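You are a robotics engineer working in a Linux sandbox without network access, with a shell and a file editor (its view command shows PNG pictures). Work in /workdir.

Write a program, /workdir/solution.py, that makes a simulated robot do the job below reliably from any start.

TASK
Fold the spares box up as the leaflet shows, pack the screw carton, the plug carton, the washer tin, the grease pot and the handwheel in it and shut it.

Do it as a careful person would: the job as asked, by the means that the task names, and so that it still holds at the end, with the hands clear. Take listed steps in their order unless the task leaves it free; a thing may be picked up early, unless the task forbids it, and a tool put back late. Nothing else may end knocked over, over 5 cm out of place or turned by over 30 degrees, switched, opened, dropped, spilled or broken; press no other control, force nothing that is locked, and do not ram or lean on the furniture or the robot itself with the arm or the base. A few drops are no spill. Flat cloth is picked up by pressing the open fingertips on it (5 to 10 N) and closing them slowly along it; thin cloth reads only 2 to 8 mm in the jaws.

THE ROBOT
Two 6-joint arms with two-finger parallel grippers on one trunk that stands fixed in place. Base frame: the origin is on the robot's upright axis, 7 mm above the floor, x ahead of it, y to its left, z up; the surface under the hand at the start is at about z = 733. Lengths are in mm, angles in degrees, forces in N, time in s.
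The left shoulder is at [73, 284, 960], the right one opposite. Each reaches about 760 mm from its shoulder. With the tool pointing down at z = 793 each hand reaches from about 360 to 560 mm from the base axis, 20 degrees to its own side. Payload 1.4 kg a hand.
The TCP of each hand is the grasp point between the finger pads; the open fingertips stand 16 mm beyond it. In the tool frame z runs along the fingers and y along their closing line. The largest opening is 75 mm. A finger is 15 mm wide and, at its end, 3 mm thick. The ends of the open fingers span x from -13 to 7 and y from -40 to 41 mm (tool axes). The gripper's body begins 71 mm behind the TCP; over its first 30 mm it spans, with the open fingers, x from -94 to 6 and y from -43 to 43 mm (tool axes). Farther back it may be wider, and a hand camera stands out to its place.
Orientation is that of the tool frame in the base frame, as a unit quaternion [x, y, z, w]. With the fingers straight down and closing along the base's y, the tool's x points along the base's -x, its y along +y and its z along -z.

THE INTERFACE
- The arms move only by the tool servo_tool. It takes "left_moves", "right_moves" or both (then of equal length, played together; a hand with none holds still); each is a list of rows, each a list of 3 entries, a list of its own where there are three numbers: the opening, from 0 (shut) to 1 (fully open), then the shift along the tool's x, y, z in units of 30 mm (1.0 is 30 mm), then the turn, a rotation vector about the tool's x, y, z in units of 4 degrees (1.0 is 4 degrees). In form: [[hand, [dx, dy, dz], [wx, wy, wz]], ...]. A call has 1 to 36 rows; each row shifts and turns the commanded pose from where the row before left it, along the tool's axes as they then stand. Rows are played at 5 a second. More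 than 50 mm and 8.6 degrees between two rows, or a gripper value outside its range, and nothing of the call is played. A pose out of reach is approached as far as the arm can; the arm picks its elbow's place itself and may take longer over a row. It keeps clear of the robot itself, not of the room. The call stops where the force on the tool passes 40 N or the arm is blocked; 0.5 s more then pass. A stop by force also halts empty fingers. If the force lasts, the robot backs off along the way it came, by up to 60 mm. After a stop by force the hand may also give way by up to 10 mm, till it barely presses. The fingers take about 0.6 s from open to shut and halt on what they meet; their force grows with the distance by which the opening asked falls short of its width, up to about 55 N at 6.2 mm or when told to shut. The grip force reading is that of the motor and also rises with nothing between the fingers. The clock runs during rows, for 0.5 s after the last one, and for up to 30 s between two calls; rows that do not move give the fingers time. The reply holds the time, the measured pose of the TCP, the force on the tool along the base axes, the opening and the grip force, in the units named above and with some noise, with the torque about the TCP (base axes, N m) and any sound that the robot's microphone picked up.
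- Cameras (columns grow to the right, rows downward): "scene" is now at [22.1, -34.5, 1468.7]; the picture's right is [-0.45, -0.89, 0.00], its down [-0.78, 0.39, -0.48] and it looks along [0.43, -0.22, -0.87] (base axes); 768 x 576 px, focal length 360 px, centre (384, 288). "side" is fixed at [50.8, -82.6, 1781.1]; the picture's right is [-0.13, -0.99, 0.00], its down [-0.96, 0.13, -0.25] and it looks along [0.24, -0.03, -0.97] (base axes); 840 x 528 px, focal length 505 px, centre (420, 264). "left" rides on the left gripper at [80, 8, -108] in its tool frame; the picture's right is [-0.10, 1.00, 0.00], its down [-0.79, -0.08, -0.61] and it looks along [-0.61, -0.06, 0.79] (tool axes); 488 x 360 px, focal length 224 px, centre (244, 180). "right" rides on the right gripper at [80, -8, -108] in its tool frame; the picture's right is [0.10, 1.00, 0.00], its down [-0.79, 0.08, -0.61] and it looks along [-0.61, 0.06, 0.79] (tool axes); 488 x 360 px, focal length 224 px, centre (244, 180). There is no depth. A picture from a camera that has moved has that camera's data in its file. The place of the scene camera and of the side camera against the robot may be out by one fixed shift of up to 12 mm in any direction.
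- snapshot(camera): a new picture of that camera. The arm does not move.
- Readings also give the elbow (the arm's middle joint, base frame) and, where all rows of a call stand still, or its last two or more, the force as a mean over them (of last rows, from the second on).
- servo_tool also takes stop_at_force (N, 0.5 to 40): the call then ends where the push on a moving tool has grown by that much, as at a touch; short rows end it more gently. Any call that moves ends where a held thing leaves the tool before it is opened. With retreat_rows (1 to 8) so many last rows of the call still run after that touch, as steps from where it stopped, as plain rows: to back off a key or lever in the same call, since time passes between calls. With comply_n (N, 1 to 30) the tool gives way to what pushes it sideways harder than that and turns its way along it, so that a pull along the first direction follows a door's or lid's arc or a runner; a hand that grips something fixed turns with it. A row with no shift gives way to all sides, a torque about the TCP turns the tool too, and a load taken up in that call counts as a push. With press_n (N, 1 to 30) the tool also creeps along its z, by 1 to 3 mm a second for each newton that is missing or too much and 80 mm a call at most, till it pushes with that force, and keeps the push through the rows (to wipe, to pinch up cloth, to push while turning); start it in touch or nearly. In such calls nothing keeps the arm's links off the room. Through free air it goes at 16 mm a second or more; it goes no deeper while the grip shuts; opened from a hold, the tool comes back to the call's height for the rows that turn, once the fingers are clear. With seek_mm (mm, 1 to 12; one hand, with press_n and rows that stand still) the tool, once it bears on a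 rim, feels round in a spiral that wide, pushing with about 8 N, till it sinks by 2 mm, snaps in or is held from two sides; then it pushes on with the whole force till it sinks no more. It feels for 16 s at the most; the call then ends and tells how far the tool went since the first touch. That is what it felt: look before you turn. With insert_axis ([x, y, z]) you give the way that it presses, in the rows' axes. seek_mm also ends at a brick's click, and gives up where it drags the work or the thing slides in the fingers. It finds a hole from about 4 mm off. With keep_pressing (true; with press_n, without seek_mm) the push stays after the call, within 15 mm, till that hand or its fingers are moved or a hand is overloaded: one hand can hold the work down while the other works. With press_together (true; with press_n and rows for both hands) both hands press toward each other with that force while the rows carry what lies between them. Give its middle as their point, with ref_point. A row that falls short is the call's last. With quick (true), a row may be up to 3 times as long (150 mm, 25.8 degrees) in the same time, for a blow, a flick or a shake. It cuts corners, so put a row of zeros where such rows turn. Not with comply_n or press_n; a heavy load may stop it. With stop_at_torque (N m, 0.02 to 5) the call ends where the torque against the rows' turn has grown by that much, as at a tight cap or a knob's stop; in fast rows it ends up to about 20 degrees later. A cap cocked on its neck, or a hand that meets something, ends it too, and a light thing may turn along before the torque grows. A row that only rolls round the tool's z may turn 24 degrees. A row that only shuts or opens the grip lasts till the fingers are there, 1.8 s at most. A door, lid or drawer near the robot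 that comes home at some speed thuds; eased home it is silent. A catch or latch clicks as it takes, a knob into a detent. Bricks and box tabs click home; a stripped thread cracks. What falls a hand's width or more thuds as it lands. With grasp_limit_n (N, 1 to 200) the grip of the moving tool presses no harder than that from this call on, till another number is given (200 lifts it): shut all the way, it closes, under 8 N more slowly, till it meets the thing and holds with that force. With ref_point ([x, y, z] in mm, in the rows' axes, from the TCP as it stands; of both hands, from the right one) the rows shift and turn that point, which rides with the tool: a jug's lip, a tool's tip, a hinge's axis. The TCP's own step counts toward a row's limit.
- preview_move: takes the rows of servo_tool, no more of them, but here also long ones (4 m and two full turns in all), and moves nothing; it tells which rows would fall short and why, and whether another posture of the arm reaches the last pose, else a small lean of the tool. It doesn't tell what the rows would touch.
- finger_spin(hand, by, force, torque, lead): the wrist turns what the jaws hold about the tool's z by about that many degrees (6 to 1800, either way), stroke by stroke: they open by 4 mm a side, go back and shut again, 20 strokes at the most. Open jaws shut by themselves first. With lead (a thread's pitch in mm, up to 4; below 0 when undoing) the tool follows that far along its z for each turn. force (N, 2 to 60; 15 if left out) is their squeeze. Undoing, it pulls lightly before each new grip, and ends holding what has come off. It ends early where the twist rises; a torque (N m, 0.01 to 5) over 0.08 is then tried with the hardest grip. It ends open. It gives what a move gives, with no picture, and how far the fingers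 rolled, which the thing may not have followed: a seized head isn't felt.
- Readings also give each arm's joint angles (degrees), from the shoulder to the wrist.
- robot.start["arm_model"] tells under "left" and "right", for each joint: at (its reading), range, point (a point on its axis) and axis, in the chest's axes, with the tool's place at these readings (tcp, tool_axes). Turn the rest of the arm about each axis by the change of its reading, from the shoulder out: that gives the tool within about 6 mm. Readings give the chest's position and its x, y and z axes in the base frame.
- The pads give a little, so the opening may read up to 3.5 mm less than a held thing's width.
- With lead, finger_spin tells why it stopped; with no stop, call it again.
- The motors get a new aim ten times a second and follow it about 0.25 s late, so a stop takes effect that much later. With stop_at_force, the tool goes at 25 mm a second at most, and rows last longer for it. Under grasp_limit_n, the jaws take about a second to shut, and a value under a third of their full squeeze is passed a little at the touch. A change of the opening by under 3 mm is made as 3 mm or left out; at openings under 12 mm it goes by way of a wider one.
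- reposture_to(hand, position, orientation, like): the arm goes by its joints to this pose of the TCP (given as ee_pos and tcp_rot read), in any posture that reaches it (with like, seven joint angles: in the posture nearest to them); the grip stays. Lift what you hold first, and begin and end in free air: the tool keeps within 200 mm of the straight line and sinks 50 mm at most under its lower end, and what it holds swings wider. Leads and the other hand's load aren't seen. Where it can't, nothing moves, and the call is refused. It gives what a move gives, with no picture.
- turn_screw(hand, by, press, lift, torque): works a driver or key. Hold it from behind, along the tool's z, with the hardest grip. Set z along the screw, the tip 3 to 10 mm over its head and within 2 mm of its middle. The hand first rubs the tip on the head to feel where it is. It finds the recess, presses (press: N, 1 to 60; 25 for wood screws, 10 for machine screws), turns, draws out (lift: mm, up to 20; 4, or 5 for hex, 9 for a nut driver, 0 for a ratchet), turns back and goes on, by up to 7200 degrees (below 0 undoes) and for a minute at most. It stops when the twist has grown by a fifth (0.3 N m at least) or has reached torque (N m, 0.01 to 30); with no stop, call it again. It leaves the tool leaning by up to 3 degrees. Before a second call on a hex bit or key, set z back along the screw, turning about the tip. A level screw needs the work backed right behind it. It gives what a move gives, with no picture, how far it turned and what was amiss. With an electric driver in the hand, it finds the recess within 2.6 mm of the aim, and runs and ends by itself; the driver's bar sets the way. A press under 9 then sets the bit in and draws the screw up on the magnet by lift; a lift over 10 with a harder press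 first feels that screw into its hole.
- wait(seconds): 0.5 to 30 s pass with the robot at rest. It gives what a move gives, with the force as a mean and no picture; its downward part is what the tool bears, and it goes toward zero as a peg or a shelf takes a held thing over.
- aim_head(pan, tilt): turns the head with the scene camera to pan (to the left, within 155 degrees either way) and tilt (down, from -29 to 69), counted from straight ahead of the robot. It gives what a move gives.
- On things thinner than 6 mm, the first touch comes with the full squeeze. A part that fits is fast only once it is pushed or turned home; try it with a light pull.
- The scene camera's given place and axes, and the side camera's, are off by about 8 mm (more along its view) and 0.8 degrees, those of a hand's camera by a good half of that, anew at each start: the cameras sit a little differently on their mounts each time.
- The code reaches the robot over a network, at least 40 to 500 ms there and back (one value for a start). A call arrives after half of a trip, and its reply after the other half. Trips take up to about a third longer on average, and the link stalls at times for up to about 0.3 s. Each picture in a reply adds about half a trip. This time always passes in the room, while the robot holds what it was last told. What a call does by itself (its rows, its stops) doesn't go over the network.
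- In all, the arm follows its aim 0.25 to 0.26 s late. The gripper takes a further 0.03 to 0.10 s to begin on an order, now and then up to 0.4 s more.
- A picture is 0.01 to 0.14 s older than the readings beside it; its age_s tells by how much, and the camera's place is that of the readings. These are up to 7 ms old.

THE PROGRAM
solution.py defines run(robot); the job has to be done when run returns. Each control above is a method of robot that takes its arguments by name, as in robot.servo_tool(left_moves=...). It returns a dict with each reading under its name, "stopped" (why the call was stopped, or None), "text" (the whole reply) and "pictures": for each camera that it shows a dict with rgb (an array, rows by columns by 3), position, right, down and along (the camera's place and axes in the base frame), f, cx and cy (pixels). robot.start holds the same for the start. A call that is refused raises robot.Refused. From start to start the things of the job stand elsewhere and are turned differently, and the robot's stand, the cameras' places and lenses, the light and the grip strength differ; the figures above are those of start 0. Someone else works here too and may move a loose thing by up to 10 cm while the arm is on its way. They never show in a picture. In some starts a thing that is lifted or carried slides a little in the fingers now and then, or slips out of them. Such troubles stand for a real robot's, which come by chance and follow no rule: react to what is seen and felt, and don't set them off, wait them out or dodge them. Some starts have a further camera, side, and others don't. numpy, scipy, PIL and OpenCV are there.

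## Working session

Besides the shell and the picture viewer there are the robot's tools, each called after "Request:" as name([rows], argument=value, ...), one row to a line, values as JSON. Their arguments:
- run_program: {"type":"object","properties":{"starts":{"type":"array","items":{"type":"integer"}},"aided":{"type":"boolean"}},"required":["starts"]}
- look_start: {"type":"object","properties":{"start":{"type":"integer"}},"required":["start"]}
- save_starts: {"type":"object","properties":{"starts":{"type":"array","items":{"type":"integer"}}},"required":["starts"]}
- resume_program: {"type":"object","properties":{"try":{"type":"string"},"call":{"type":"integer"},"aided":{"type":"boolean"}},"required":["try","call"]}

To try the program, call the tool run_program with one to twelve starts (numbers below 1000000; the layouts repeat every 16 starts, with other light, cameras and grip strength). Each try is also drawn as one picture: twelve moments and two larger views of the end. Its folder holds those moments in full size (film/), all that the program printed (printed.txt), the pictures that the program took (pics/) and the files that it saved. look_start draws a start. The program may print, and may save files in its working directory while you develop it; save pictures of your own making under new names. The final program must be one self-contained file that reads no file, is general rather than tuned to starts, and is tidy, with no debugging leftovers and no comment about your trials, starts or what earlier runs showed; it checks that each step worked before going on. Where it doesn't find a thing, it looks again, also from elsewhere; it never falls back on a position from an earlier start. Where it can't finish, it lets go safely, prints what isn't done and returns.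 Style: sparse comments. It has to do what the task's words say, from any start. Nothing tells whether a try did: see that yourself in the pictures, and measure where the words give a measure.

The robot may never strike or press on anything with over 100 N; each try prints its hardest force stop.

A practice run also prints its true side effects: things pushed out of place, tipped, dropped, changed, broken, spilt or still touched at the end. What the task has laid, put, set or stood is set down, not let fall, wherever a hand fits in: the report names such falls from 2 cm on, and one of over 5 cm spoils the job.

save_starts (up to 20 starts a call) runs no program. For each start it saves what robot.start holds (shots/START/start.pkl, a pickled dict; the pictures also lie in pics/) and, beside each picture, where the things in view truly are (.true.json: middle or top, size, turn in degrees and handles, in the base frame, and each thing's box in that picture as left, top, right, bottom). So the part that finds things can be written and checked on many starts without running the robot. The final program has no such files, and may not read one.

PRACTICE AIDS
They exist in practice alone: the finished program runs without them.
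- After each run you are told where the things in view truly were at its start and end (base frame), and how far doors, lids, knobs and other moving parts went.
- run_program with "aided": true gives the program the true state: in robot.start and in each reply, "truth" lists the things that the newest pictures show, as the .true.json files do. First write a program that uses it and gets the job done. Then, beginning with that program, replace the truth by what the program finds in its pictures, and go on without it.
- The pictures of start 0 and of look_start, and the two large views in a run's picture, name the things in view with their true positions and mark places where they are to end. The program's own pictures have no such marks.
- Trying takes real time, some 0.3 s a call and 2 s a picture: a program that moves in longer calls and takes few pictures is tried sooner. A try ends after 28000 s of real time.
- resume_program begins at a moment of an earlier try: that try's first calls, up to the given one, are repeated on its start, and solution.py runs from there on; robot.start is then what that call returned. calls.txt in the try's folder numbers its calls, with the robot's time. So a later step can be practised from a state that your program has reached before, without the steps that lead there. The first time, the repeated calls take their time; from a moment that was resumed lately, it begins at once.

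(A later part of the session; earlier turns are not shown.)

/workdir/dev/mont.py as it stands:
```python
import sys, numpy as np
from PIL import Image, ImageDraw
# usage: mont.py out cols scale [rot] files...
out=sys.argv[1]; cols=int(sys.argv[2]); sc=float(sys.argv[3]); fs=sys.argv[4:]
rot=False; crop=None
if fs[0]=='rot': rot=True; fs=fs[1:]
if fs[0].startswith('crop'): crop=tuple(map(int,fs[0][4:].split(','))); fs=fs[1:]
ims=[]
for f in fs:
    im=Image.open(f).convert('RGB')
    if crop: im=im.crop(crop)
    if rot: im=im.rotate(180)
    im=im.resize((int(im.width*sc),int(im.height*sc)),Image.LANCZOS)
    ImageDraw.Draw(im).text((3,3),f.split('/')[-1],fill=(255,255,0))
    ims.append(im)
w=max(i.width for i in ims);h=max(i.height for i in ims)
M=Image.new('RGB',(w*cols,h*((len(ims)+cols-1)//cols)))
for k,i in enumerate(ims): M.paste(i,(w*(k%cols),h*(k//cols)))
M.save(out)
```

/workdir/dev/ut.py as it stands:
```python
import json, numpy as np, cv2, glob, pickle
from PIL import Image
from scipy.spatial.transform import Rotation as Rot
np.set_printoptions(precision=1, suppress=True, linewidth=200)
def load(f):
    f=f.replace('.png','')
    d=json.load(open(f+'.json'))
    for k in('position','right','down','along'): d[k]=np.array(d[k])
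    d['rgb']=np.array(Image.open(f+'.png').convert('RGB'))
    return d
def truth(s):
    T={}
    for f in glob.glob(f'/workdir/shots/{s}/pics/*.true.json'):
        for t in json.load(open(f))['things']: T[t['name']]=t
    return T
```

```bash
cd /workdir/src; cat c_rig.py
```

```text
# ---------------------------------------------------------------- moving the arms

LAG = np.array([0.28, 0.68, 0.5, 0.45, 0.45, 0.43])
BACKLASH = np.array([0.15, 0.03, 0.02, 0.02, 0.06, 0.05])
STIFFNESS = np.array([80, 80, 80, 10, 10, 10]) * 1e3
FLEX = np.array([0.4, 0.45, 0.05])
HOME = np.array([0.0, -8.0, 118.0, 70.0, 90.0, 0.0])
PARKS = np.array([(pan, *bent, 90.0, 0.0) for bent in (HOME[1:4], (-30, 115, 80)) for pan in (-45, -25, -65, -85, -5)])
# The robot keeps the other arm farther from an elbow than its true shape calls for.
RADII = arm_balls("left", HOME[None], 0)[1] + np.r_[np.zeros(44), 14, 14, 42, np.zeros(4)]
BULK = [22, 24, 28, 30, 31, 32, 35, 36, 37, 38]


class Step:
    """A waypoint: the tool's point `at` comes to p, turned as R, and pushes there with the force `push`."""

    def __init__(self, p, R, width, at=TIP, push=0 * Z, speed=60.0, hold=0):
        self.p, self.R, self.width, self.at, self.push, self.speed, self.hold = p, R, width, at, push, speed, hold

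    def but(self, **changes):
        return Step(**{**vars(self), **changes})

    def shifted(self, shift, **changes):
        return self.but(p=self.p + shift, **changes)


class Option:
    """One way for a hand to do something, given by its key steps.

    It makes the first `alone` of them before the other hand comes, and presses no nearer than `inland` to the bench's edge."""

    def __init__(self, hand, steps, cost=0.0, way=None, alone=0, inland=15):
        self.hand, self.steps, self.cost, self.way, self.alone, self.inland = hand, steps, cost, way, alone, inland
        self.columns = [np.array([getattr(step, key) for step in steps]) for key in ("p", "R", "width", "at", "push")]
        self.merit, self.balls = -np.inf, None


class Build:
    """How an arm differs from its drawing: in its joints' zeros and play, at its shoulder and at its tool."""

    def __init__(self, hand, errors):
        zeros, play, shift, tilt, self.tool = np.split(errors, (6, 12, 15, 17))
        shoulder = np.array([60.0, 300.0 * SIDE[hand], 960.0])
        self.hand, self.offsets, self.tilt = hand, zeros + play, turned([*tilt, 0])
        self.shift = shift + shoulder - self.tilt @ shoulder

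    def angles(self, q):
        return q + self.offsets + sag(self.hand, q + self.offsets)

    def pose(self, q):
        p, R = frames(self.hand, self.angles(q))[2:]
        return (p + R @ self.tool) @ self.tilt.T + self.shift, self.tilt @ R

    def joints(self, p, R):
        R = self.tilt.T @ R
        q = ik(self.hand, (p - self.shift) @ self.tilt - R @ self.tool, R)
        return q - self.offsets - sag(self.hand, q)

    def balls(self, q, width):
        centres, radii = arm_balls(self.hand, self.angles(q), width, self.tool)
        return centres @ self.tilt.T + self.shift, radii


class Arm:
    """One arm: its readings and what it has been told."""

    def __init__(self, name, reply):
        self.name = name
        self.build, self.doubt = Build(name, np.zeros(20)), 30.0
        self.read(reply)
        self.width, self.astray = self.opening, False
        self.rebase(self.q)

    def read(self, reply):
        self.q = ik(self.name, np.array(reply[self.name + "_ee_pos"]), Rot.from_quat(reply[self.name + "_tcp_rot"]).as_matrix())
        self.opening = reply[self.name + "_opening"]

    def rebase(self, told):
        self.aim, self.told = self.q, told
        self.push, self.lead = np.zeros(3), np.zeros(6)

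    def posture(self):
        return self.q - BACKLASH * self.lead / LAG

    def pose(self, q=None, at=0 * Z):
        p, R = self.build.pose(self.posture() if q is None else q)
        return p + R @ at, R

    def reached(self, step):
        """Where a step's point truly is: under a push the hand also bends in a way that isn't read."""
        p, R = self.pose(at=step.at)
        return p - R @ (FLEX * (step.push @ R))

    def joints(self, p, R):
        return self.build.joints(p, R)

    def postures(self, steps):
        return np.reshape([self.joints(step.p - step.R @ step.at, step.R) for step in steps], (-1, 6))

    def strain(self, q, at, push):
        """How far the soft joints must be told beyond q to push with this force."""
        points, axes, p, R = frames(self.name, q + self.build.offsets)
        levers = np.cross(axes, (p + np.einsum("...ij,...j", R, at))[..., None, :] - points)
        return np.degrees(np.einsum("...ij,...j", levers, push) / STIFFNESS)

    def rows(self, steps):
        """The joint angles to be told, the opening and the push, for each fifth of a second."""
        rows = []
        for step in steps:
            p0, R0 = self.pose(self.aim, step.at)
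            turn = Rot.from_matrix(R0.T @ step.R).as_rotvec(degrees=True)
            n = 1 + int(max(np.linalg.norm(step.p - p0) * 5 / step.speed, np.linalg.norm(turn) / 5,
                            np.abs(self.postures([step]) - self.aim).max() / 5, np.linalg.norm(step.push - self.push) / 4))
            t = np.arange(1, n + 1) / n
            R = R0 @ turned(np.outer(t, turn))
            aims = self.joints(p0 + np.outer(t, step.p - p0) - R @ step.at, R)
            rows += self.follow(aims, step.width, step.at, self.push + np.outer(t, step.push - self.push))
            rows += rows[-1:] * step.hold
        return rows

    def follow(self, aims, width, at=TIP, pushes=0 * Z):
        rows, pushes = [], np.broadcast_to(pushes, (len(aims), 3))
        for aim, push, strain in zip(aims, pushes, self.strain(aims, at, pushes)):
            self.lead = np.clip(self.lead + 2.0 * (aim - self.aim), -LAG, LAG)
            self.aim, self.push, self.width = aim, push, width
            rows.append((np.clip(aim + self.lead + strain, Q_LOW, Q_HIGH), width, push))
        return rows


class Rig:
    """Both arms and what stands round them."""

    def __init__(self, robot):
        self.robot = robot
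        self.arms = {hand: Arm(hand, robot.start) for hand in HANDS}
        self.box, self.bench, self.walls, self.spares = None, [], [], {}
        self.hold, self.heard, self.mishaps, self.eyes = None, "", [], Eyes(self)

    def loose(self):
        return {name: spare for name, spare in self.spares.items() if not spare.packed}

    def relocate(self, box):
        """What is packed goes with the box."""
        for spare in self.spares.values():
            spare.foot, spare.yaw = spare.place(self.box, box)
        self.box = box

    def play(self, rows, **options):
        moves, tolds = {hand: [] for hand in rows}, []
        for k in range(max(map(len, rows.values()))):
            row = [own[min(k, len(own) - 1)] for own in rows.values()]
            for parts in range(1, 40):
                line = np.linspace([self.arms[hand].told for hand in rows], [told for told, _, _ in row], parts + 1)
                _, _, p, R = map(np.array, zip(*map(frames, rows, line.swapaxes(0, 1))))
                shifts = np.einsum("hnji,hnj->hni", R[:, :-1], np.diff(p, axis=1)) / 30
                turns = np.array([Rot.from_matrix(each[:-1].transpose(0, 2, 1) @ each[1:]).as_rotvec(degrees=True) for each in R]) / 4
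                if np.linalg.norm(shifts, axis=2).max() < 1.5 and np.linalg.norm(turns, axis=2).max() < 2.1:
                    break
            tolds += list(line[1:])
            for hand, (told, width, _), *own in zip(rows, row, shifts.tolist(), turns.tolist()):
                moves[hand] += [[float(np.clip(width / OPEN, 0, 1)), shift, turn] for shift, turn in zip(*own)]
                self.arms[hand].told = told
        for k in range(0, len(tolds), 36):
            reply = self.robot.servo_tool(**{hand + "_moves": own[k:k + 36] for hand, own in moves.items()}, **options)
            self.heard += reply["text"]
            for arm in self.arms.values():
                arm.read(reply)
            stopped, short = reply["stopped"], re.findall(r"out of reach.*?row (\d+)", reply["text"])
            if stopped or short:
                # The next rows count from where a stop has left the hand, or from the row that fell short.
                for arm, told in zip(map(self.arms.get, rows), tolds[k + min(map(int, short), default=0) - 1]):
                    arm.rebase(arm.q if stopped else told)
                    arm.astray = True
                if stopped and "left the tool" in stopped:
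                    return self.play({hand: own[-1:] * 3 for hand, own in rows.items()}, **options)
                log([reply[key] for key in reply if "out of reach" in key])
                raise Failed(f"the arms were stopped: {stopped or 'out of reach'}")

    def move(self, hand, steps, grip=None):
        """A hand that holds the box down meanwhile leans against this one's push."""
        rows = {hand: self.arms[hand].rows(steps)}
        if self.hold and steps:
            holder, step, pushes = self.arms[self.hold.hand], self.hold.steps[-1], np.array([push for _, _, push in rows[hand]])
            pushes = step.push - pushes * (1, 1, 0) * np.interp(pushes[:, 2:], (-14, -5), (0, 0.6))
            rows[holder.name] = holder.follow(np.tile(holder.aim, (len(pushes), 1)), step.width, step.at, pushes)
        self.play(rows, **({"grasp_limit_n": grip} if grip else {}))

    def guide(self, hand, steps, near, most, stuck=np.inf):
        """Makes the steps one by one, pushing harder while the hand lags, unless it is stuck so far above one."""
        more = np.zeros(3)
        for step in steps:
            for _ in range(4):
                told = step.but(push=step.push + more)
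                self.move(hand, [told])
                off = step.p - self.arms[hand].reached(told)
                more = np.clip(more + off * (0.1, 0.1, 0.35), np.negative(most), most)
                if np.linalg.norm(off * np.sign(most)) < near:
                    break
            log_step(self, hand, told, off)
            if -off[2] > stuck:
                raise Failed("something is in the fingers' way")

    def things(self, box, without=()):
        """The bench and what is on it, as blocks."""
        return (self.bench * ("bench" not in without) + (box.blocks(without) if box else [])
                + [spare.block(*spare.place(self.box, box)) for name, spare in self.spares.items() if name not in without])

    def berth(self, balls):
        return block_gaps(balls[:, 1], RADII, self.things(self.box) + self.walls[2:]).min(1)

    def room(self, hand, aims, told, widths, touching=(), box=None):
        """The room that is left in each posture beyond what is needed, and its balls, as told and as they truly lie.

        The fingers' ends may touch the things that are named."""
        arm, box = self.arms[hand], box or self.box
        true, radii = arm.build.balls(aims, widths)
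        balls = arm_balls(hand, told, np.max(widths))[0]
        room = 4 * (np.minimum(np.minimum(aims, told) - Q_LOW, Q_HIGH - np.maximum(aims, told)).min(1) - 2)
        every, others = self.things(box), self.walls + self.things(box, touching)
        for centres, part, blocks, needed, weight in (
                (balls, slice(-11), TRUNK, 6, 1), (true, slice(PADS * ("walls" in touching), None), self.walls, 12 + arm.doubt, 1),
                (true, slice(PADS, -4), every, 5 + arm.doubt, 1.5), (true, slice(PADS), others, 1 + arm.doubt, 3)):
            live = room > -25
            gaps = block_gaps(centres[live, part], radii[part], blocks)
            room[live] = np.minimum(room[live], weight * (gaps.min(1) - needed))
        return room, np.stack([balls, true], 1)

    def inland(self, points):
        """How far points lie from the bench's near edge."""
        middle, axes, half = self.bench[0]
        return (points - middle) @ axes[:, 0] + half[0]

    def apart(self, hand, balls):
        """The room to spare between postures of one arm and the other arm as it stands."""
        other = self.arms[OTHER[hand]]
        told, true = arm_balls(other.name, other.told[None], other.width)[0], other.build.balls(other.q[None], other.width)[0]
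        return arm_gaps(balls, np.stack([told, true], 1)[None])[:, 0]

    def rate(self, options, touching=(), box=None):
        """Those of the options, each of as many steps, that can be carried out: the best first.

        If the box that is given lies elsewhere than the true one, they are moved along with it."""
        rated, box = [], box or self.box
        turn = box.axes @ self.box.axes.T
        for hand, arm in self.arms.items():
            own = [option for option in options if option.hand == hand]
            if not own:
                continue
            p, R, width, at, push = map(np.array, zip(*(option.columns for option in own)))
            p, R, push = self.box.carried(p, box), turn @ R, push @ turn.T
            aims = arm.joints(p - np.einsum("...ij,...j", R, at), R)
            reached = ((aims > Q_LOW) & (aims < Q_HIGH)).all((1, 2)) & (np.ptp(aims, axis=1).max(1) < 130)
            kept = np.flatnonzero(reached & ((self.inland(p) > own[0].inland) | (push[..., 2] > -4)).all(1))
            if not len(kept):
                continue
            aims, width, at, push = aims[kept], width[kept], at[kept], push[kept]
            told = aims + arm.strain(aims, at, push)
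            room, balls = self.room(hand, aims.reshape(-1, 6), told.reshape(-1, 6), width.ravel(), touching, box)
            merits = merit(room.reshape(width.shape).min(1))
            for mishap in self.mishaps:
                merits -= 8 * np.exp(-np.linalg.norm(aims - mishap[hand], axis=2).min(1) / 20)
            for k, value, own_balls in zip(kept, merits, balls.reshape(width.shape + balls.shape[1:])):
                if value > -np.inf:
                    own[k].merit, own[k].balls = value - own[k].cost, own_balls[own[k].alone:]
                    rated.append(own[k])
        return sorted(rated, key=lambda option: -option.merit)

    def pair(self, works, holds):
        """The best of the rated options for a hand that works and one that holds against it, and their merit."""
        best, top = (None, None), -np.inf
        for hand in HANDS:
            own = [option for option in holds if option.hand != hand][:600]
            if not own:
                continue
            merits, spots, balls = map(np.array, zip(*((hold.merit, hold.steps[1].p, hold.balls[1:3]) for hold in own)))
            for work in [option for option in works if option.hand == hand][:30]:
                hardest = max(work.steps, key=lambda step: np.hypot(*step.push[:2]))
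                totals = work.merit + merits - (np.cross(spots - hardest.p, hardest.push)[:, 2] / 150) ** 2
                left = np.flatnonzero(totals > top)
                bounds = totals[left] + merit(arm_gaps(work.balls, balls[left], BULK).min(0))
                for bound, k in sorted(zip(bounds, left), reverse=True):
                    if bound <= top:
                        break
                    total = totals[k] + merit(arm_gaps(work.balls, balls[k:k + 1]).min())
                    if total > top:
                        best, top = (work, own[k]), total
        return *best, top

    def route(self, hand, goal, width, berth):
        """Joint angles along a free way to the goal that gives the things such a berth, or None."""
        arm = self.arms[hand]

        def room(aims):
            left, balls = self.room(hand, aims, aims, max(width, arm.opening))
            return np.c_[np.minimum(left - 8, self.apart(hand, balls)), (self.berth(balls) - berth) / 3]

        def line(a, b):
            far = np.linalg.norm(arm.pose(a)[0] - arm.pose(b)[0])
            return np.linspace(a, b, 2 + int(max(np.abs(b - a).max() / 3.5, far / 14)))[1:]

        ends = np.array([arm.aim, goal])
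        p, R = arm.pose(ends)
        rng = np.random.default_rng(0)
        nodes = [ends, HOME[None]] + [arm.joints(p + Z * up, R) for up in (30, 70, 130)]
        nodes += [arm.joints(p + rng.normal((0, 0, 60), 50), R) for _ in range(15)]
        nodes += [rng.dirichlet((1, 1, 0.5), 60) @ np.vstack([ends, HOME]) + rng.normal(0, 14, (60, 6))]
        nodes = np.vstack(nodes)
        free = room(nodes)
        keep = np.r_[True, True, free[2:].min(1) > 0]
        nodes, slack = nodes[keep], np.minimum(free[keep] - 2, 0)
        cost = np.linalg.norm((nodes[:, None] - nodes) * (1, 1, 1, 0.6, 0.6, 0.3), axis=2) + 8
        checked = set()
        for _ in range(250):
            before = dijkstra(cost, indices=1, return_predecessors=True)[1]
            if before[0] < 0:
                break
            way = [0]
            while way[-1] != 1:
                way.append(before[way[-1]])
            for a, b in zip(way, way[1:]):
                aims = line(nodes[a], nodes[b])
                k = np.arange(1, len(aims) + 1)[:, None]
                if (a, b) not in checked and (room(aims) < np.minimum(np.minimum(slack[a] + k, slack[b] + len(k) - k), 0)).any():
                    cost[a, b] = cost[b, a] = 0
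                    break
                checked.add((a, b))
            else:
                return np.vstack([line(nodes[a], nodes[b])[::-2][::-1] for a, b in zip(way, way[1:])])
        return None

    def go(self, hand, goal, width):
        for berth in (35, 18, -50):
            aims = self.route(hand, goal, width, berth)
            if aims is not None:
                break
            log('berth', berth)
        else:
            raise Failed(f"there is no free way for the {hand} arm")
        arm = self.arms[hand]
        self.play({hand: arm.follow(aims, width)})
        if arm.astray or (np.abs(arm.q - arm.told) > 3).any():
            log('DRIFT', hand, (arm.q - arm.told).round(1))
            p, R = frames(hand, arm.told)[2:]
            with suppress(self.robot.Refused):
                arm.read(self.robot.reposture_to(hand=hand, position=list(p), orientation=list(Rot.from_matrix(R).as_quat())))
                arm.astray = False

    def travel(self, hand, step):
        self.go(hand, self.arms[hand].postures([step])[0], step.width)

    def park(self, *hands, clear_of=None):
        for hand in hands:
            room, balls = self.room(hand, PARKS, PARKS, OPEN)
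            if clear_of is not None:
                room = np.minimum(room, arm_gaps(balls, clear_of[None])[:, 0] / 3)
            for aim in PARKS[np.argsort(-np.minimum(room, 20), kind="stable")[:3]]:
                with suppress(Failed):
                    if np.abs(self.arms[hand].aim - aim).max() > 2:
                        self.go(hand, aim, self.arms[hand].width)
                    break

    def make_way(self, hand, steps):
        """Parks the other arm clear of these steps."""
        aims = self.arms[hand].postures(steps)
        self.park(OTHER[hand], clear_of=self.room(hand, aims, aims, OPEN)[1])

    def let_go(self):
        """Eases the hands off whatever they touch, the one that holds last, and takes them away."""
        hands = sorted(HANDS, key=lambda hand: bool(self.hold) and hand == self.hold.hand)
        self.hold = None
        for arm in map(self.arms.get, hands):
            with suppress(Failed):
                if self.room(arm.name, arm.q[None], arm.q[None], arm.opening)[0][0] < 10:
                    here = Step(*arm.pose(at=TIP), min(arm.opening + 18, OPEN), speed=40)
                    self.move(arm.name, [here.but(width=arm.width), here.but(hold=4)])
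                    ways = [here.shifted(50 * unit(Z * up - here.R[:, 2])) for up in (0, 1, 4)]
                    aims = arm.postures(ways)
                    self.move(arm.name, [ways[self.room(arm.name, aims, aims, here.width)[0].argmax()]])
                self.park(arm.name)


def arm_gaps(a, b, part=slice(None)):
    """The room between each posture a of one arm and each series of postures b of the other.

    It is the least of that as they are told, as they lie, and if the first slips to where it is told."""
    flat = b.reshape(-1, *b.shape[2:])
    gaps = [ball_gaps(a[:, i, part], flat[:, k, part], RADII[part]) - needed for i, k, needed in ((0, 0, 14), (1, 1, 12), (0, 1, 8))]
    return np.reshape(gaps, (3, len(a), *b.shape[:2])).min((0, 3))


def merit(room):
    return np.where(room > -2, -25 * np.exp(-room / 14), -np.inf)
```

```bash
cd /workdir/dev; cat lq.sh; ls /workdir/runs | tail -16; grep -n "pack" /workdir/runs/151_start60/log.txt | cut -c1-1500 | head -5; cat /workdir/src/x_practice.py | head -150
```

```text
# usage: lq.sh RUN START FROMSTEP [width]
sed -n "/#$3 *\$/,\$p" /workdir/runs/$1_start$2/log.txt | tail -n +2 | sed -E 's/the finger slipped off the card//g; s/the arms were stopped: //g; s/the force on the tool passed its limit//g; s/  +/ /g; s/\(the readings are[^=]*one//; s/DRIFT (.)[a-z]* \[[^]]*\]/D\1/g; s/^[0-9]+s //; s/\. / /g; s/\.\]/]/g; s/row [0-9]+ \(row [0-9]+: the arm//; s/ mm and [0-9.]+ degrees\)//' | cut -c1-${4:-400}; echo
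148_start46
149_start43
150_start43
151_start48
151_start49
151_start51
151_start52
151_start53
151_start54
151_start55
151_start57
151_start58
151_start60
151_start62
151_start63
152_start60
11:1103s <p@607> | screw carton plan-33 r   lookr 2 held lift 4.0 | washer tin plan-33 r   lookr 2 held lift 8.0 | grease pot plan-33 r   lookr 3 held lift 2.0 | handwheel plan-33 r   lookl 2 held lift 4.0 | plug carton plan-33 r   lookr 5 unseen held draw 295.0 lookr 2 unseen held draw 295.0 lookr 2 [698 STOP stopped in row 19 (right hand): the force on the tool passed its limit] [] FAILED the arms were stopped: stopped in row 19 (right hand): the force on the tool passed its limit at 40 N (the readings are from after the stop); the commanded pose is now the measured one DRIFT right [ 0.6  0.8 -1.2  0.1  0.  -0.1] | plug carton plan-33 r   lookr 1 unseen held draw 294.0 lookr 2 unseen held draw 294.0 lookr 3 unseen held draw 294.0 lookr 2 unseen held draw 294.0 lookr 2 unseen held draw 294.0 lookr 3 unseen held draw 294.0 lookr 3 unseen held draw 294.0 lookr 3 unseen held draw 294.0 lookr 3 unseen held draw 294.0 FAILED the plug carton could not be moved | plug carton plan-33 r   DRIFT right [-0.3  0.8 -3.1  3.2  0.2  0.5] lookr 3 unseen held draw 294.0 lookr 2 unseen held draw 293.0 lookr 1 unseen held draw 294.0 lookr 2 unseen held draw 293.0 lookr 2 unseen held draw 293.0 lookr 2 unseen held draw 293.0 lookr 2 unseen held draw 293.0 lookr 2 unseen held draw 293.0 lookr 2 unseen held draw 293.0 FAILED the plug carton could not be moved | plug carton plan-33 r   lookr 2 unseen held draw 293.0 lookr 3 unseen held draw 293.0 DRIFT right [-0.1  0.7 -2.8  3.1  0.4  0.5] lookr 2

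np.set_printoptions(precision=1, suppress=True, linewidth=200)
import pickle, os, time, traceback, resource
WATCH, DATA, T0 = (), [], time.time()


class Spy:
    """Passes calls on, keeps the truth and the numbers of the calls."""
    def __init__(s, robot): s.robot, s.start, s.Refused, s.n, s.T, s.fresh, s.last = robot, robot.start, robot.Refused, 0, {}, {}, None
    def __getattr__(s, name):
        def call(**k):
            s.n += 1; s.last = r = getattr(s.robot, name)(**k)
            if name == 'snapshot':
                for t in r.get('truth', []): k = t['name'].replace('spares box ', ''); s.T[k] = t; s.fresh[k] = s.n
                if 'leaflet' in s.T:
                    c = np.array(s.T['leaflet']['centre']); d = np.linalg.norm(c - s.__dict__.setdefault('leaf', c))
                    if d > 2: log(f'[{s.n} LEAFLET {d:.0f}]'); s.leaf = c
            if r.get('stopped'): log(f'[{s.n} STOP {r["stopped"][:70]}]')
            for line in r['text'].split('\n'):
                if 'heard' in line.lower(): log(f'[{s.n}{line[6:60]}]')
            return r
        return call


LOG = open('log.txt', 'w') if os.path.basename(os.getcwd()) not in ('src', 'dev') else open('/tmp/log.txt', 'w')
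LOUD = False


def log(*a):
    print(*a, end=' ', file=LOG, flush=True)
    if LOUD: print(*a, end=' ')


def bearing(v): return np.degrees(np.arctan2(v[1], v[0]))


def short(k): return ''.join(w[0] for w in k.split())


def save(rig, tag):
    eyes = rig.eyes
    S = dict(arms=rig.arms, box=rig.box, bench=rig.bench, walls=rig.walls), {k: (s.foot, s.yaw) for k, s in rig.spares.items()}, dict(tracker=eyes.tracker, casts=eyes.casts, mounts=eyes.mounts)
    def flat(o):
        if isinstance(o, dict): return {k: flat(v) for k, v in o.items()}
        if isinstance(o, (Arm, Box, Tracker, Build)): return {'__c': type(o).__name__, **flat(vars(o))}
        return o
    pickle.dump([flat(x) for x in S], open(f'{rig.robot.n}.pkl', 'wb')); log(f'<{tag}@{rig.robot.n}>')


def log_start(rig, name): log(f'\n{time.time() - T0:.0f}s'); print(rig.robot.n, resource.getrusage(0).ru_maxrss // 1024, round(time.process_time()), file=open('mem.txt', 'a')); save(rig, short(name))


def log_end(rig, *names):
    T, b = rig.robot.T, rig.box; t = T.get('spares box')
    if t: log('=>', (b.centre - t['centre'])[:2].round(), round(b.yaw - t['yaw']), ' '.join(f"{short(k)}{T[k]['now']:.0f}/{a:.0f}" for k, a in b.angles.items() if k in T and (k in names or abs(T[k]['now'] - a) > 3.5 and rig.robot.fresh[k] > rig.robot.n - 12)))


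def log_gauge(eyes, names, views, scanned):
    rig = eyes.rig; T = rig.robot.T
    log('g', ','.join(f"{T[k]['now'] if k in T else np.nan:.0f}/{scanned.angles[k]:.0f}/{rig.box.angles[k]:.0f}" for k in names))
    pickle.dump((names, {k: t['now'] for k, t in T.items() if 'now' in t}, (rig.box.centre, rig.box.yaw, rig.box.angles), [(v.camera, v.picture, v.cast, vars(eyes.tracker.lens(v)), v.arms) for v in views]), open(f'g{rig.robot.n}.pkl', 'wb'))


def log_spot(eyes, name, view):
    rig = eyes.rig; T = rig.robot.T
    if name in T and 'spares box' in T and rig.robot.fresh[name] > rig.robot.n - 2:
        d = rig.spares[name].foot - eyes.tracker.lens(view).place; e = rig.spares[name].foot - T[name]['centre'] - (rig.box.centre - T['spares box']['centre'])
        with open('spots.txt', 'a') as f: print(rig.robot.n, short(name), view.camera, *(e @ rot(Z, bearing(d)))[:2].round(), round(np.linalg.norm(d)), round(np.degrees(np.arcsin(-unit(d)[2]))), *T[name]['centre'][:2], file=f)


def log_grasp(rig, arm, down):
    if WATCH: log('grasp', round(np.degrees(np.arccos(-down.R[2, 2]))), down.p, ((arm.reached(down) - down.p) @ rot(Z, bearing(down.R[:, 2]))).round(), arm.opening); rig.robot.snapshot(camera=arm.name)


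def log_place(value, goal, promise): log(f'place {value:.0f}->{promise:.0f}', goal and f'{goal.centre[0]:.0f},{goal.centre[1]:.0f},{goal.yaw:.0f}')


def log_plan(rig, work, hold, value):
    log(f'plan{value:.0f}', work.hand[0], work.way if isinstance(work.way, tuple) and len(work.way) == 3 else '', '%.0f,%.0f' % tuple(((hold.steps[1].p - rig.box.centre) @ rig.box.axes)[:2]) if hold else '')


def peek(rig, *names, cams=('left', 'right', 'scene')):
    n = rig.robot.n
    for c in cams:
        rig.robot.snapshot(camera=c)
        if names and all(rig.robot.fresh.get(k, 0) > n for k in names): break
    return [rig.robot.T[k]['now'] if rig.robot.fresh.get(k, 0) > n else None for k in names]


def log_step(rig, hand, step, off):
    if WATCH: log('\n', peek(rig, *WATCH, cams=(hand, 'scene', OTHER[hand])), 'off', (off @ rig.box.axes).round(), 'P', (step.push @ rig.box.axes).round(), rig.robot.T['spares box']['centre'][:2])


def begin(robot, state=None):
    if 't' not in robot.start: robot.start = robot.wait(seconds=0.5)
    rig = Rig(Spy(robot)); eyes = rig.eyes
    if state:
        def un(o):
            if not isinstance(o, dict): return o
            d = {k: un(v) for k, v in o.items()}
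            if '__c' not in d: return d
            c = globals()[d.pop('__c')]
            if c is Box: return Box(d['centre'], d['yaw'], d['angles'])
            x = c.__new__(c); vars(x).update(d); return x
        import base64, zlib
        a, s, e = map(un, pickle.loads(zlib.decompress(base64.b85decode(state)))); vars(rig).update(a); vars(eyes).update(e)
        rig.robot.n = FIRST_CALL
        for k, sp in spares().items():
            if k in s: sp.foot, sp.yaw = s[k]; sp.packed = rig.box.holds(sp.foot); rig.spares[k] = sp
        if not s:
            for (k, sp), sl in zip(spares().items(), CARTON_SLOTS + ROUND_SLOTS): sp.foot, sp.yaw, sp.packed = rig.box.at(*sl, CARD), rig.box.yaw, True; rig.spares[k] = sp
        if robot.start['t'] > 1:
            for h, a in rig.arms.items():
                q = a.q; a.read(robot.start)
                if np.abs(a.q - q).max() > 1:
                    print('RESYNC', h, a.q - q); a.rebase(a.q); p, R = frames(h, a.q)[2:]
                    a.read(rig.robot.reposture_to(hand=h, position=list(p), orientation=list(Rot.from_matrix(R).as_quat())))
    return rig


def job(rig, a=0, b=None):
    # 0 sides, 1-4 ears, 5 raise, 6 lock, 7 check ears, 8 pack, 9 flap, 10-11 wings, 12 crease lid, 13 back wall, 14 shut
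    for k, (_, f, *args) in list(enumerate(JOB[1:]))[a:b]:
        log(f'#{k}'); f(rig, *args)
    log('\nEND'); save(rig, 'end')


def run(robot):
    global FIRST_CALL, WHICH
    if 't' not in robot.start: robot.start = robot.wait(seconds=0.5)
    _, FIRST_CALL, WHICH, STATE = min(STATES, key=lambda s: abs(s[0] + 1 - robot.start['t']), default=(0, 0, '', None))
    rig = begin(robot, STATE)
    try:
        if not STATE: rig.eyes.survey()
        main(rig)
    except Exception as e:
        save(rig, 'err'); text = 'ERR', repr(e), [f'{f.name}:{f.lineno}' for f in traceback.extract_tb(e.__traceback__)][2:]
        log(*text); print(*text)
```

```bash
cd /workdir/runs/151_start60; sed -n 660,705p calls.txt | cut -c1-260; ls pics | sed -n 1,3p; cat /workdir/dev/pic.py; cat /workdir/dev/P.py
```

```text
660 1359.5 s servo_tool
661 1362.7 s servo_tool
662 1366.1 s servo_tool
663 1367.3 s wait
664 1367.4 s snapshot
665 1374.8 s servo_tool
666 1379.3 s servo_tool
667 1380.4 s wait
668 1380.5 s snapshot
669 1387.2 s servo_tool
670 1388.3 s wait
671 1388.4 s snapshot
672 1396.4 s servo_tool
673 1398.8 s servo_tool
674 1399.9 s wait
675 1400.0 s snapshot
676 1404.0 s servo_tool
677 1405.1 s wait
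678 1405.2 s snapshot
679 1411.0 s servo_tool
680 1412.1 s wait
681 1412.2 s snapshot
682 1414.8 s servo_tool
683 1415.9 s wait
684 1416.0 s snapshot
685 1423.9 s servo_tool
686 1426.4 s servo_tool
687 1427.5 s wait
688 1427.6 s snapshot
689 1431.6 s servo_tool
690 1432.7 s wait
691 1432.8 s snapshot
692 1438.6 s servo_tool
693 1439.8 s wait
694 1439.9 s snapshot
695 1442.0 s servo_tool
696 1443.1 s wait
697 1443.2 s snapshot
698 1447.6 s servo_tool
699 1449.7 s servo_tool
700 1451.7 s servo_tool
701 1455.8 s servo_tool
702 1456.6 s reposture_to
703 1457.7 s wait
704 1457.8 s snapshot
705 1459.1 s wait
000_left.json
000_left.png
000_right.json
# usage: pic.py RUN_startS FROM TO  -> picture files of the snapshots between these calls
import sys,glob
r='/workdir/runs/'+sys.argv[1]
calls=[int(l.split()[0]) for l in open(r+'/calls.txt') if 'snapshot' in l]
pics=sorted(glob.glob(r+'/pics/*.png'),key=lambda f:int(f.split('/')[-1].split('_')[0]))
pics=pics[len(pics)-len(calls):] if len(pics)>=len(calls) else pics; calls=calls[len(calls)-len(pics):]
print(*[p for c,p in zip(calls,pics) if int(sys.argv[2])<=c<=int(sys.argv[3])])
import sys,pickle,time,os
sys.dont_write_bytecode=True
for _f in ('a_kin','b_box','c_rig','d_see','e_plan','f_fold','g_pack','h_lid','i_run','x_practice'): exec(compile(open(f'/workdir/src/{_f}.py').read(),f'/workdir/src/{_f}.py','exec'))
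from ut import truth
class Fake:
    class Refused(Exception): pass
    def __init__(s,n):
        s.start=pickle.load(open(f'/workdir/shots/{n}/start.pkl','rb')); s.r={k:v for k,v in s.start.items() if k!='arm_model'}; s.r['text']=''; s.rows=0
    def put(s,h,q): p,R=frames(h,q)[2:]; s.r[h+'_ee_pos']=p;s.r[h+'_tcp_rot']=Rot.from_matrix(R).as_quat()
    def servo_tool(s,**k):
        s.rows+=len(k.get('left_moves') or k['right_moves'])+3
        for h in HANDS: s.put(h,s.rig.arms[h].aim); s.r[h+'_opening']=s.rig.arms[h].width or 9
        return s.r
    def __getattr__(s,n): return lambda **k:s.r
def scene(n):
    """rig for a layout, in the true frame"""
    R=Fake(n); R.rig=rig=Rig(Spy(R)); T=truth(n); b=T['spares box']; z=b['foot_top_z'][0]; rig.box=Box([*b['centre'][:2],z],b['yaw'])
    v=View('scene',R.start['pictures']['scene']); rig.bench,rig.walls=find_room(v,v.lens(np.zeros(7)),z)
    m,A,h=rig.walls[2]; B=rig.bench[0][1]
    u=(np.array(T['leaflet']['centre'])@B)[1] if 'leaflet' in T else (rig.bench[0][0]@B)[1]-rig.bench[0][2][1]+570
    rig.walls[2]=(m+B[:,1]*(u-m@B[:,1]),A,h)
    for a in rig.arms.values(): a.doubt=0
    for k,s in spares().items():
        if k in T: s.foot,s.yaw=np.r_[T[k]['centre'][:2],z],T[k]['yaw']; rig.spares[k]=s
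    rig.B=B; rig.byaw=bearing(B[:,0]); rig.wall=(rig.bench[0][0]@B)[0]+rig.bench[0][2][0]
    return rig
def blind():
    global FLEX,LOUD,save,deliver,log_end
    FLEX=FLEX*0; LOUD=True; save=lambda rig,tag:log(tag); log_end=lambda *a:0
    Eyes.confirm=Eyes.track=Eyes.gauge=Eyes.count=lambda *a,**k:0
    Eyes.inspect=lambda e,s:e.rig.park(*HANDS)
    def deliver(rig,name,goals):
        sp=rig.spares[name]
        for i in range(5):
            t=transfers(rig,name,goals)
            if t: sp.foot=sp.foot+t[0].steps[2].p-t[0].way.p; sp.yaw+=bearing((t[0].steps[2].R@t[0].way.R.T)[:,0]); sp.packed=rig.box.holds(sp.foot); sp.tries=0; log(round(float(t[0].merit))); return
            d=draws(rig,name); log('draw')
            if not d: break
            sp.foot=sp.foot+d[0].steps[2].p-d[0].way.p
        raise Failed('CANNOT MOVE')
def load(f):
    """rig from a saved state, on the fake robot"""
    import base64,zlib,glob
    global FIRST_CALL
    r,n=f.split('/'); f=glob.glob(f'/workdir/runs/{r}*/{n}.pkl')[0]; FIRST_CALL=int(n)
    R=Fake(0); R.rig=rig=begin(R,base64.b85encode(zlib.compress(open(f,'rb').read())))
    for h in HANDS: R.put(h,rig.arms[h].q)
    return rig
def keep(rig,n,k): pickle.dump((rig.box.centre,rig.box.yaw,rig.box.angles,{a:(s.foot,s.yaw) for a,s in rig.spares.items()},0),open(f'/workdir/dev/st/{n}_{k}.pkl','wb'))
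def at(n,k):
    rig=scene(n); c,y,a,S,_=pickle.load(open(f'/workdir/dev/st/{n}_{k}.pkl','rb')); rig.box=Box(c,y,a)
    rig.spares={name:s for name,s in rig.spares.items() if name in S}
    for name,s in rig.spares.items(): s.foot,s.yaw=S[name]; s.packed=rig.box.holds(s.foot)
    rig.park(*HANDS); return rig
def plot(rigs,out='/workdir/v/a.png',k=0.55):
    ims=[]
    for rig in rigs:
        im=np.full((int(750*k),int(1000*k),3),255,np.uint8); px=lambda p:np.int32(np.c_[(450-p[:,1])*k,(850-p[:,0])*k])
        for m,A,h in rig.bench+rig.walls[2:]+TRUNK: cv2.polylines(im,[px(m+(np.array([(-1,-1,-1),(1,-1,-1),(1,1,-1),(-1,1,-1)])*h)@A.T)],True,(0,128,0))
        for n in PANELS: cv2.polylines(im,[px(rig.box.outline(n))],True,(0,90,160))
        for n,s in rig.spares.items(): cv2.polylines(im,[px(s.foot+s.outline(s.yaw))],True,(200,0,0)); cv2.putText(im,n[0],tuple(map(int,px(s.foot[None])[0]+(-4,4))),0,0.4,(0,0,0))
        ims.append(im)
    ims+=[ims[0]*0]*(-len(ims)%min(3,len(ims))); cv2.imwrite(out,np.vstack([np.hstack(ims[i:i+3]) for i in range(0,len(ims),3)]))
```

```bash
cd /workdir/dev; python3 pic.py 151_start60 664 697 | tr ' ' '\n' | sed 's/.*\///' | tr '\n' ' '; python3 mont.py /workdir/v/a.png 4 0.7 $(python3 pic.py 151_start60 664 697)
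```

```text
701_left.png 705_right.png 708_scene.png 712_right.png 715_scene.png 718_right.png 721_scene.png 725_right.png 728_scene.png 731_right.png 734_scene.png 
```

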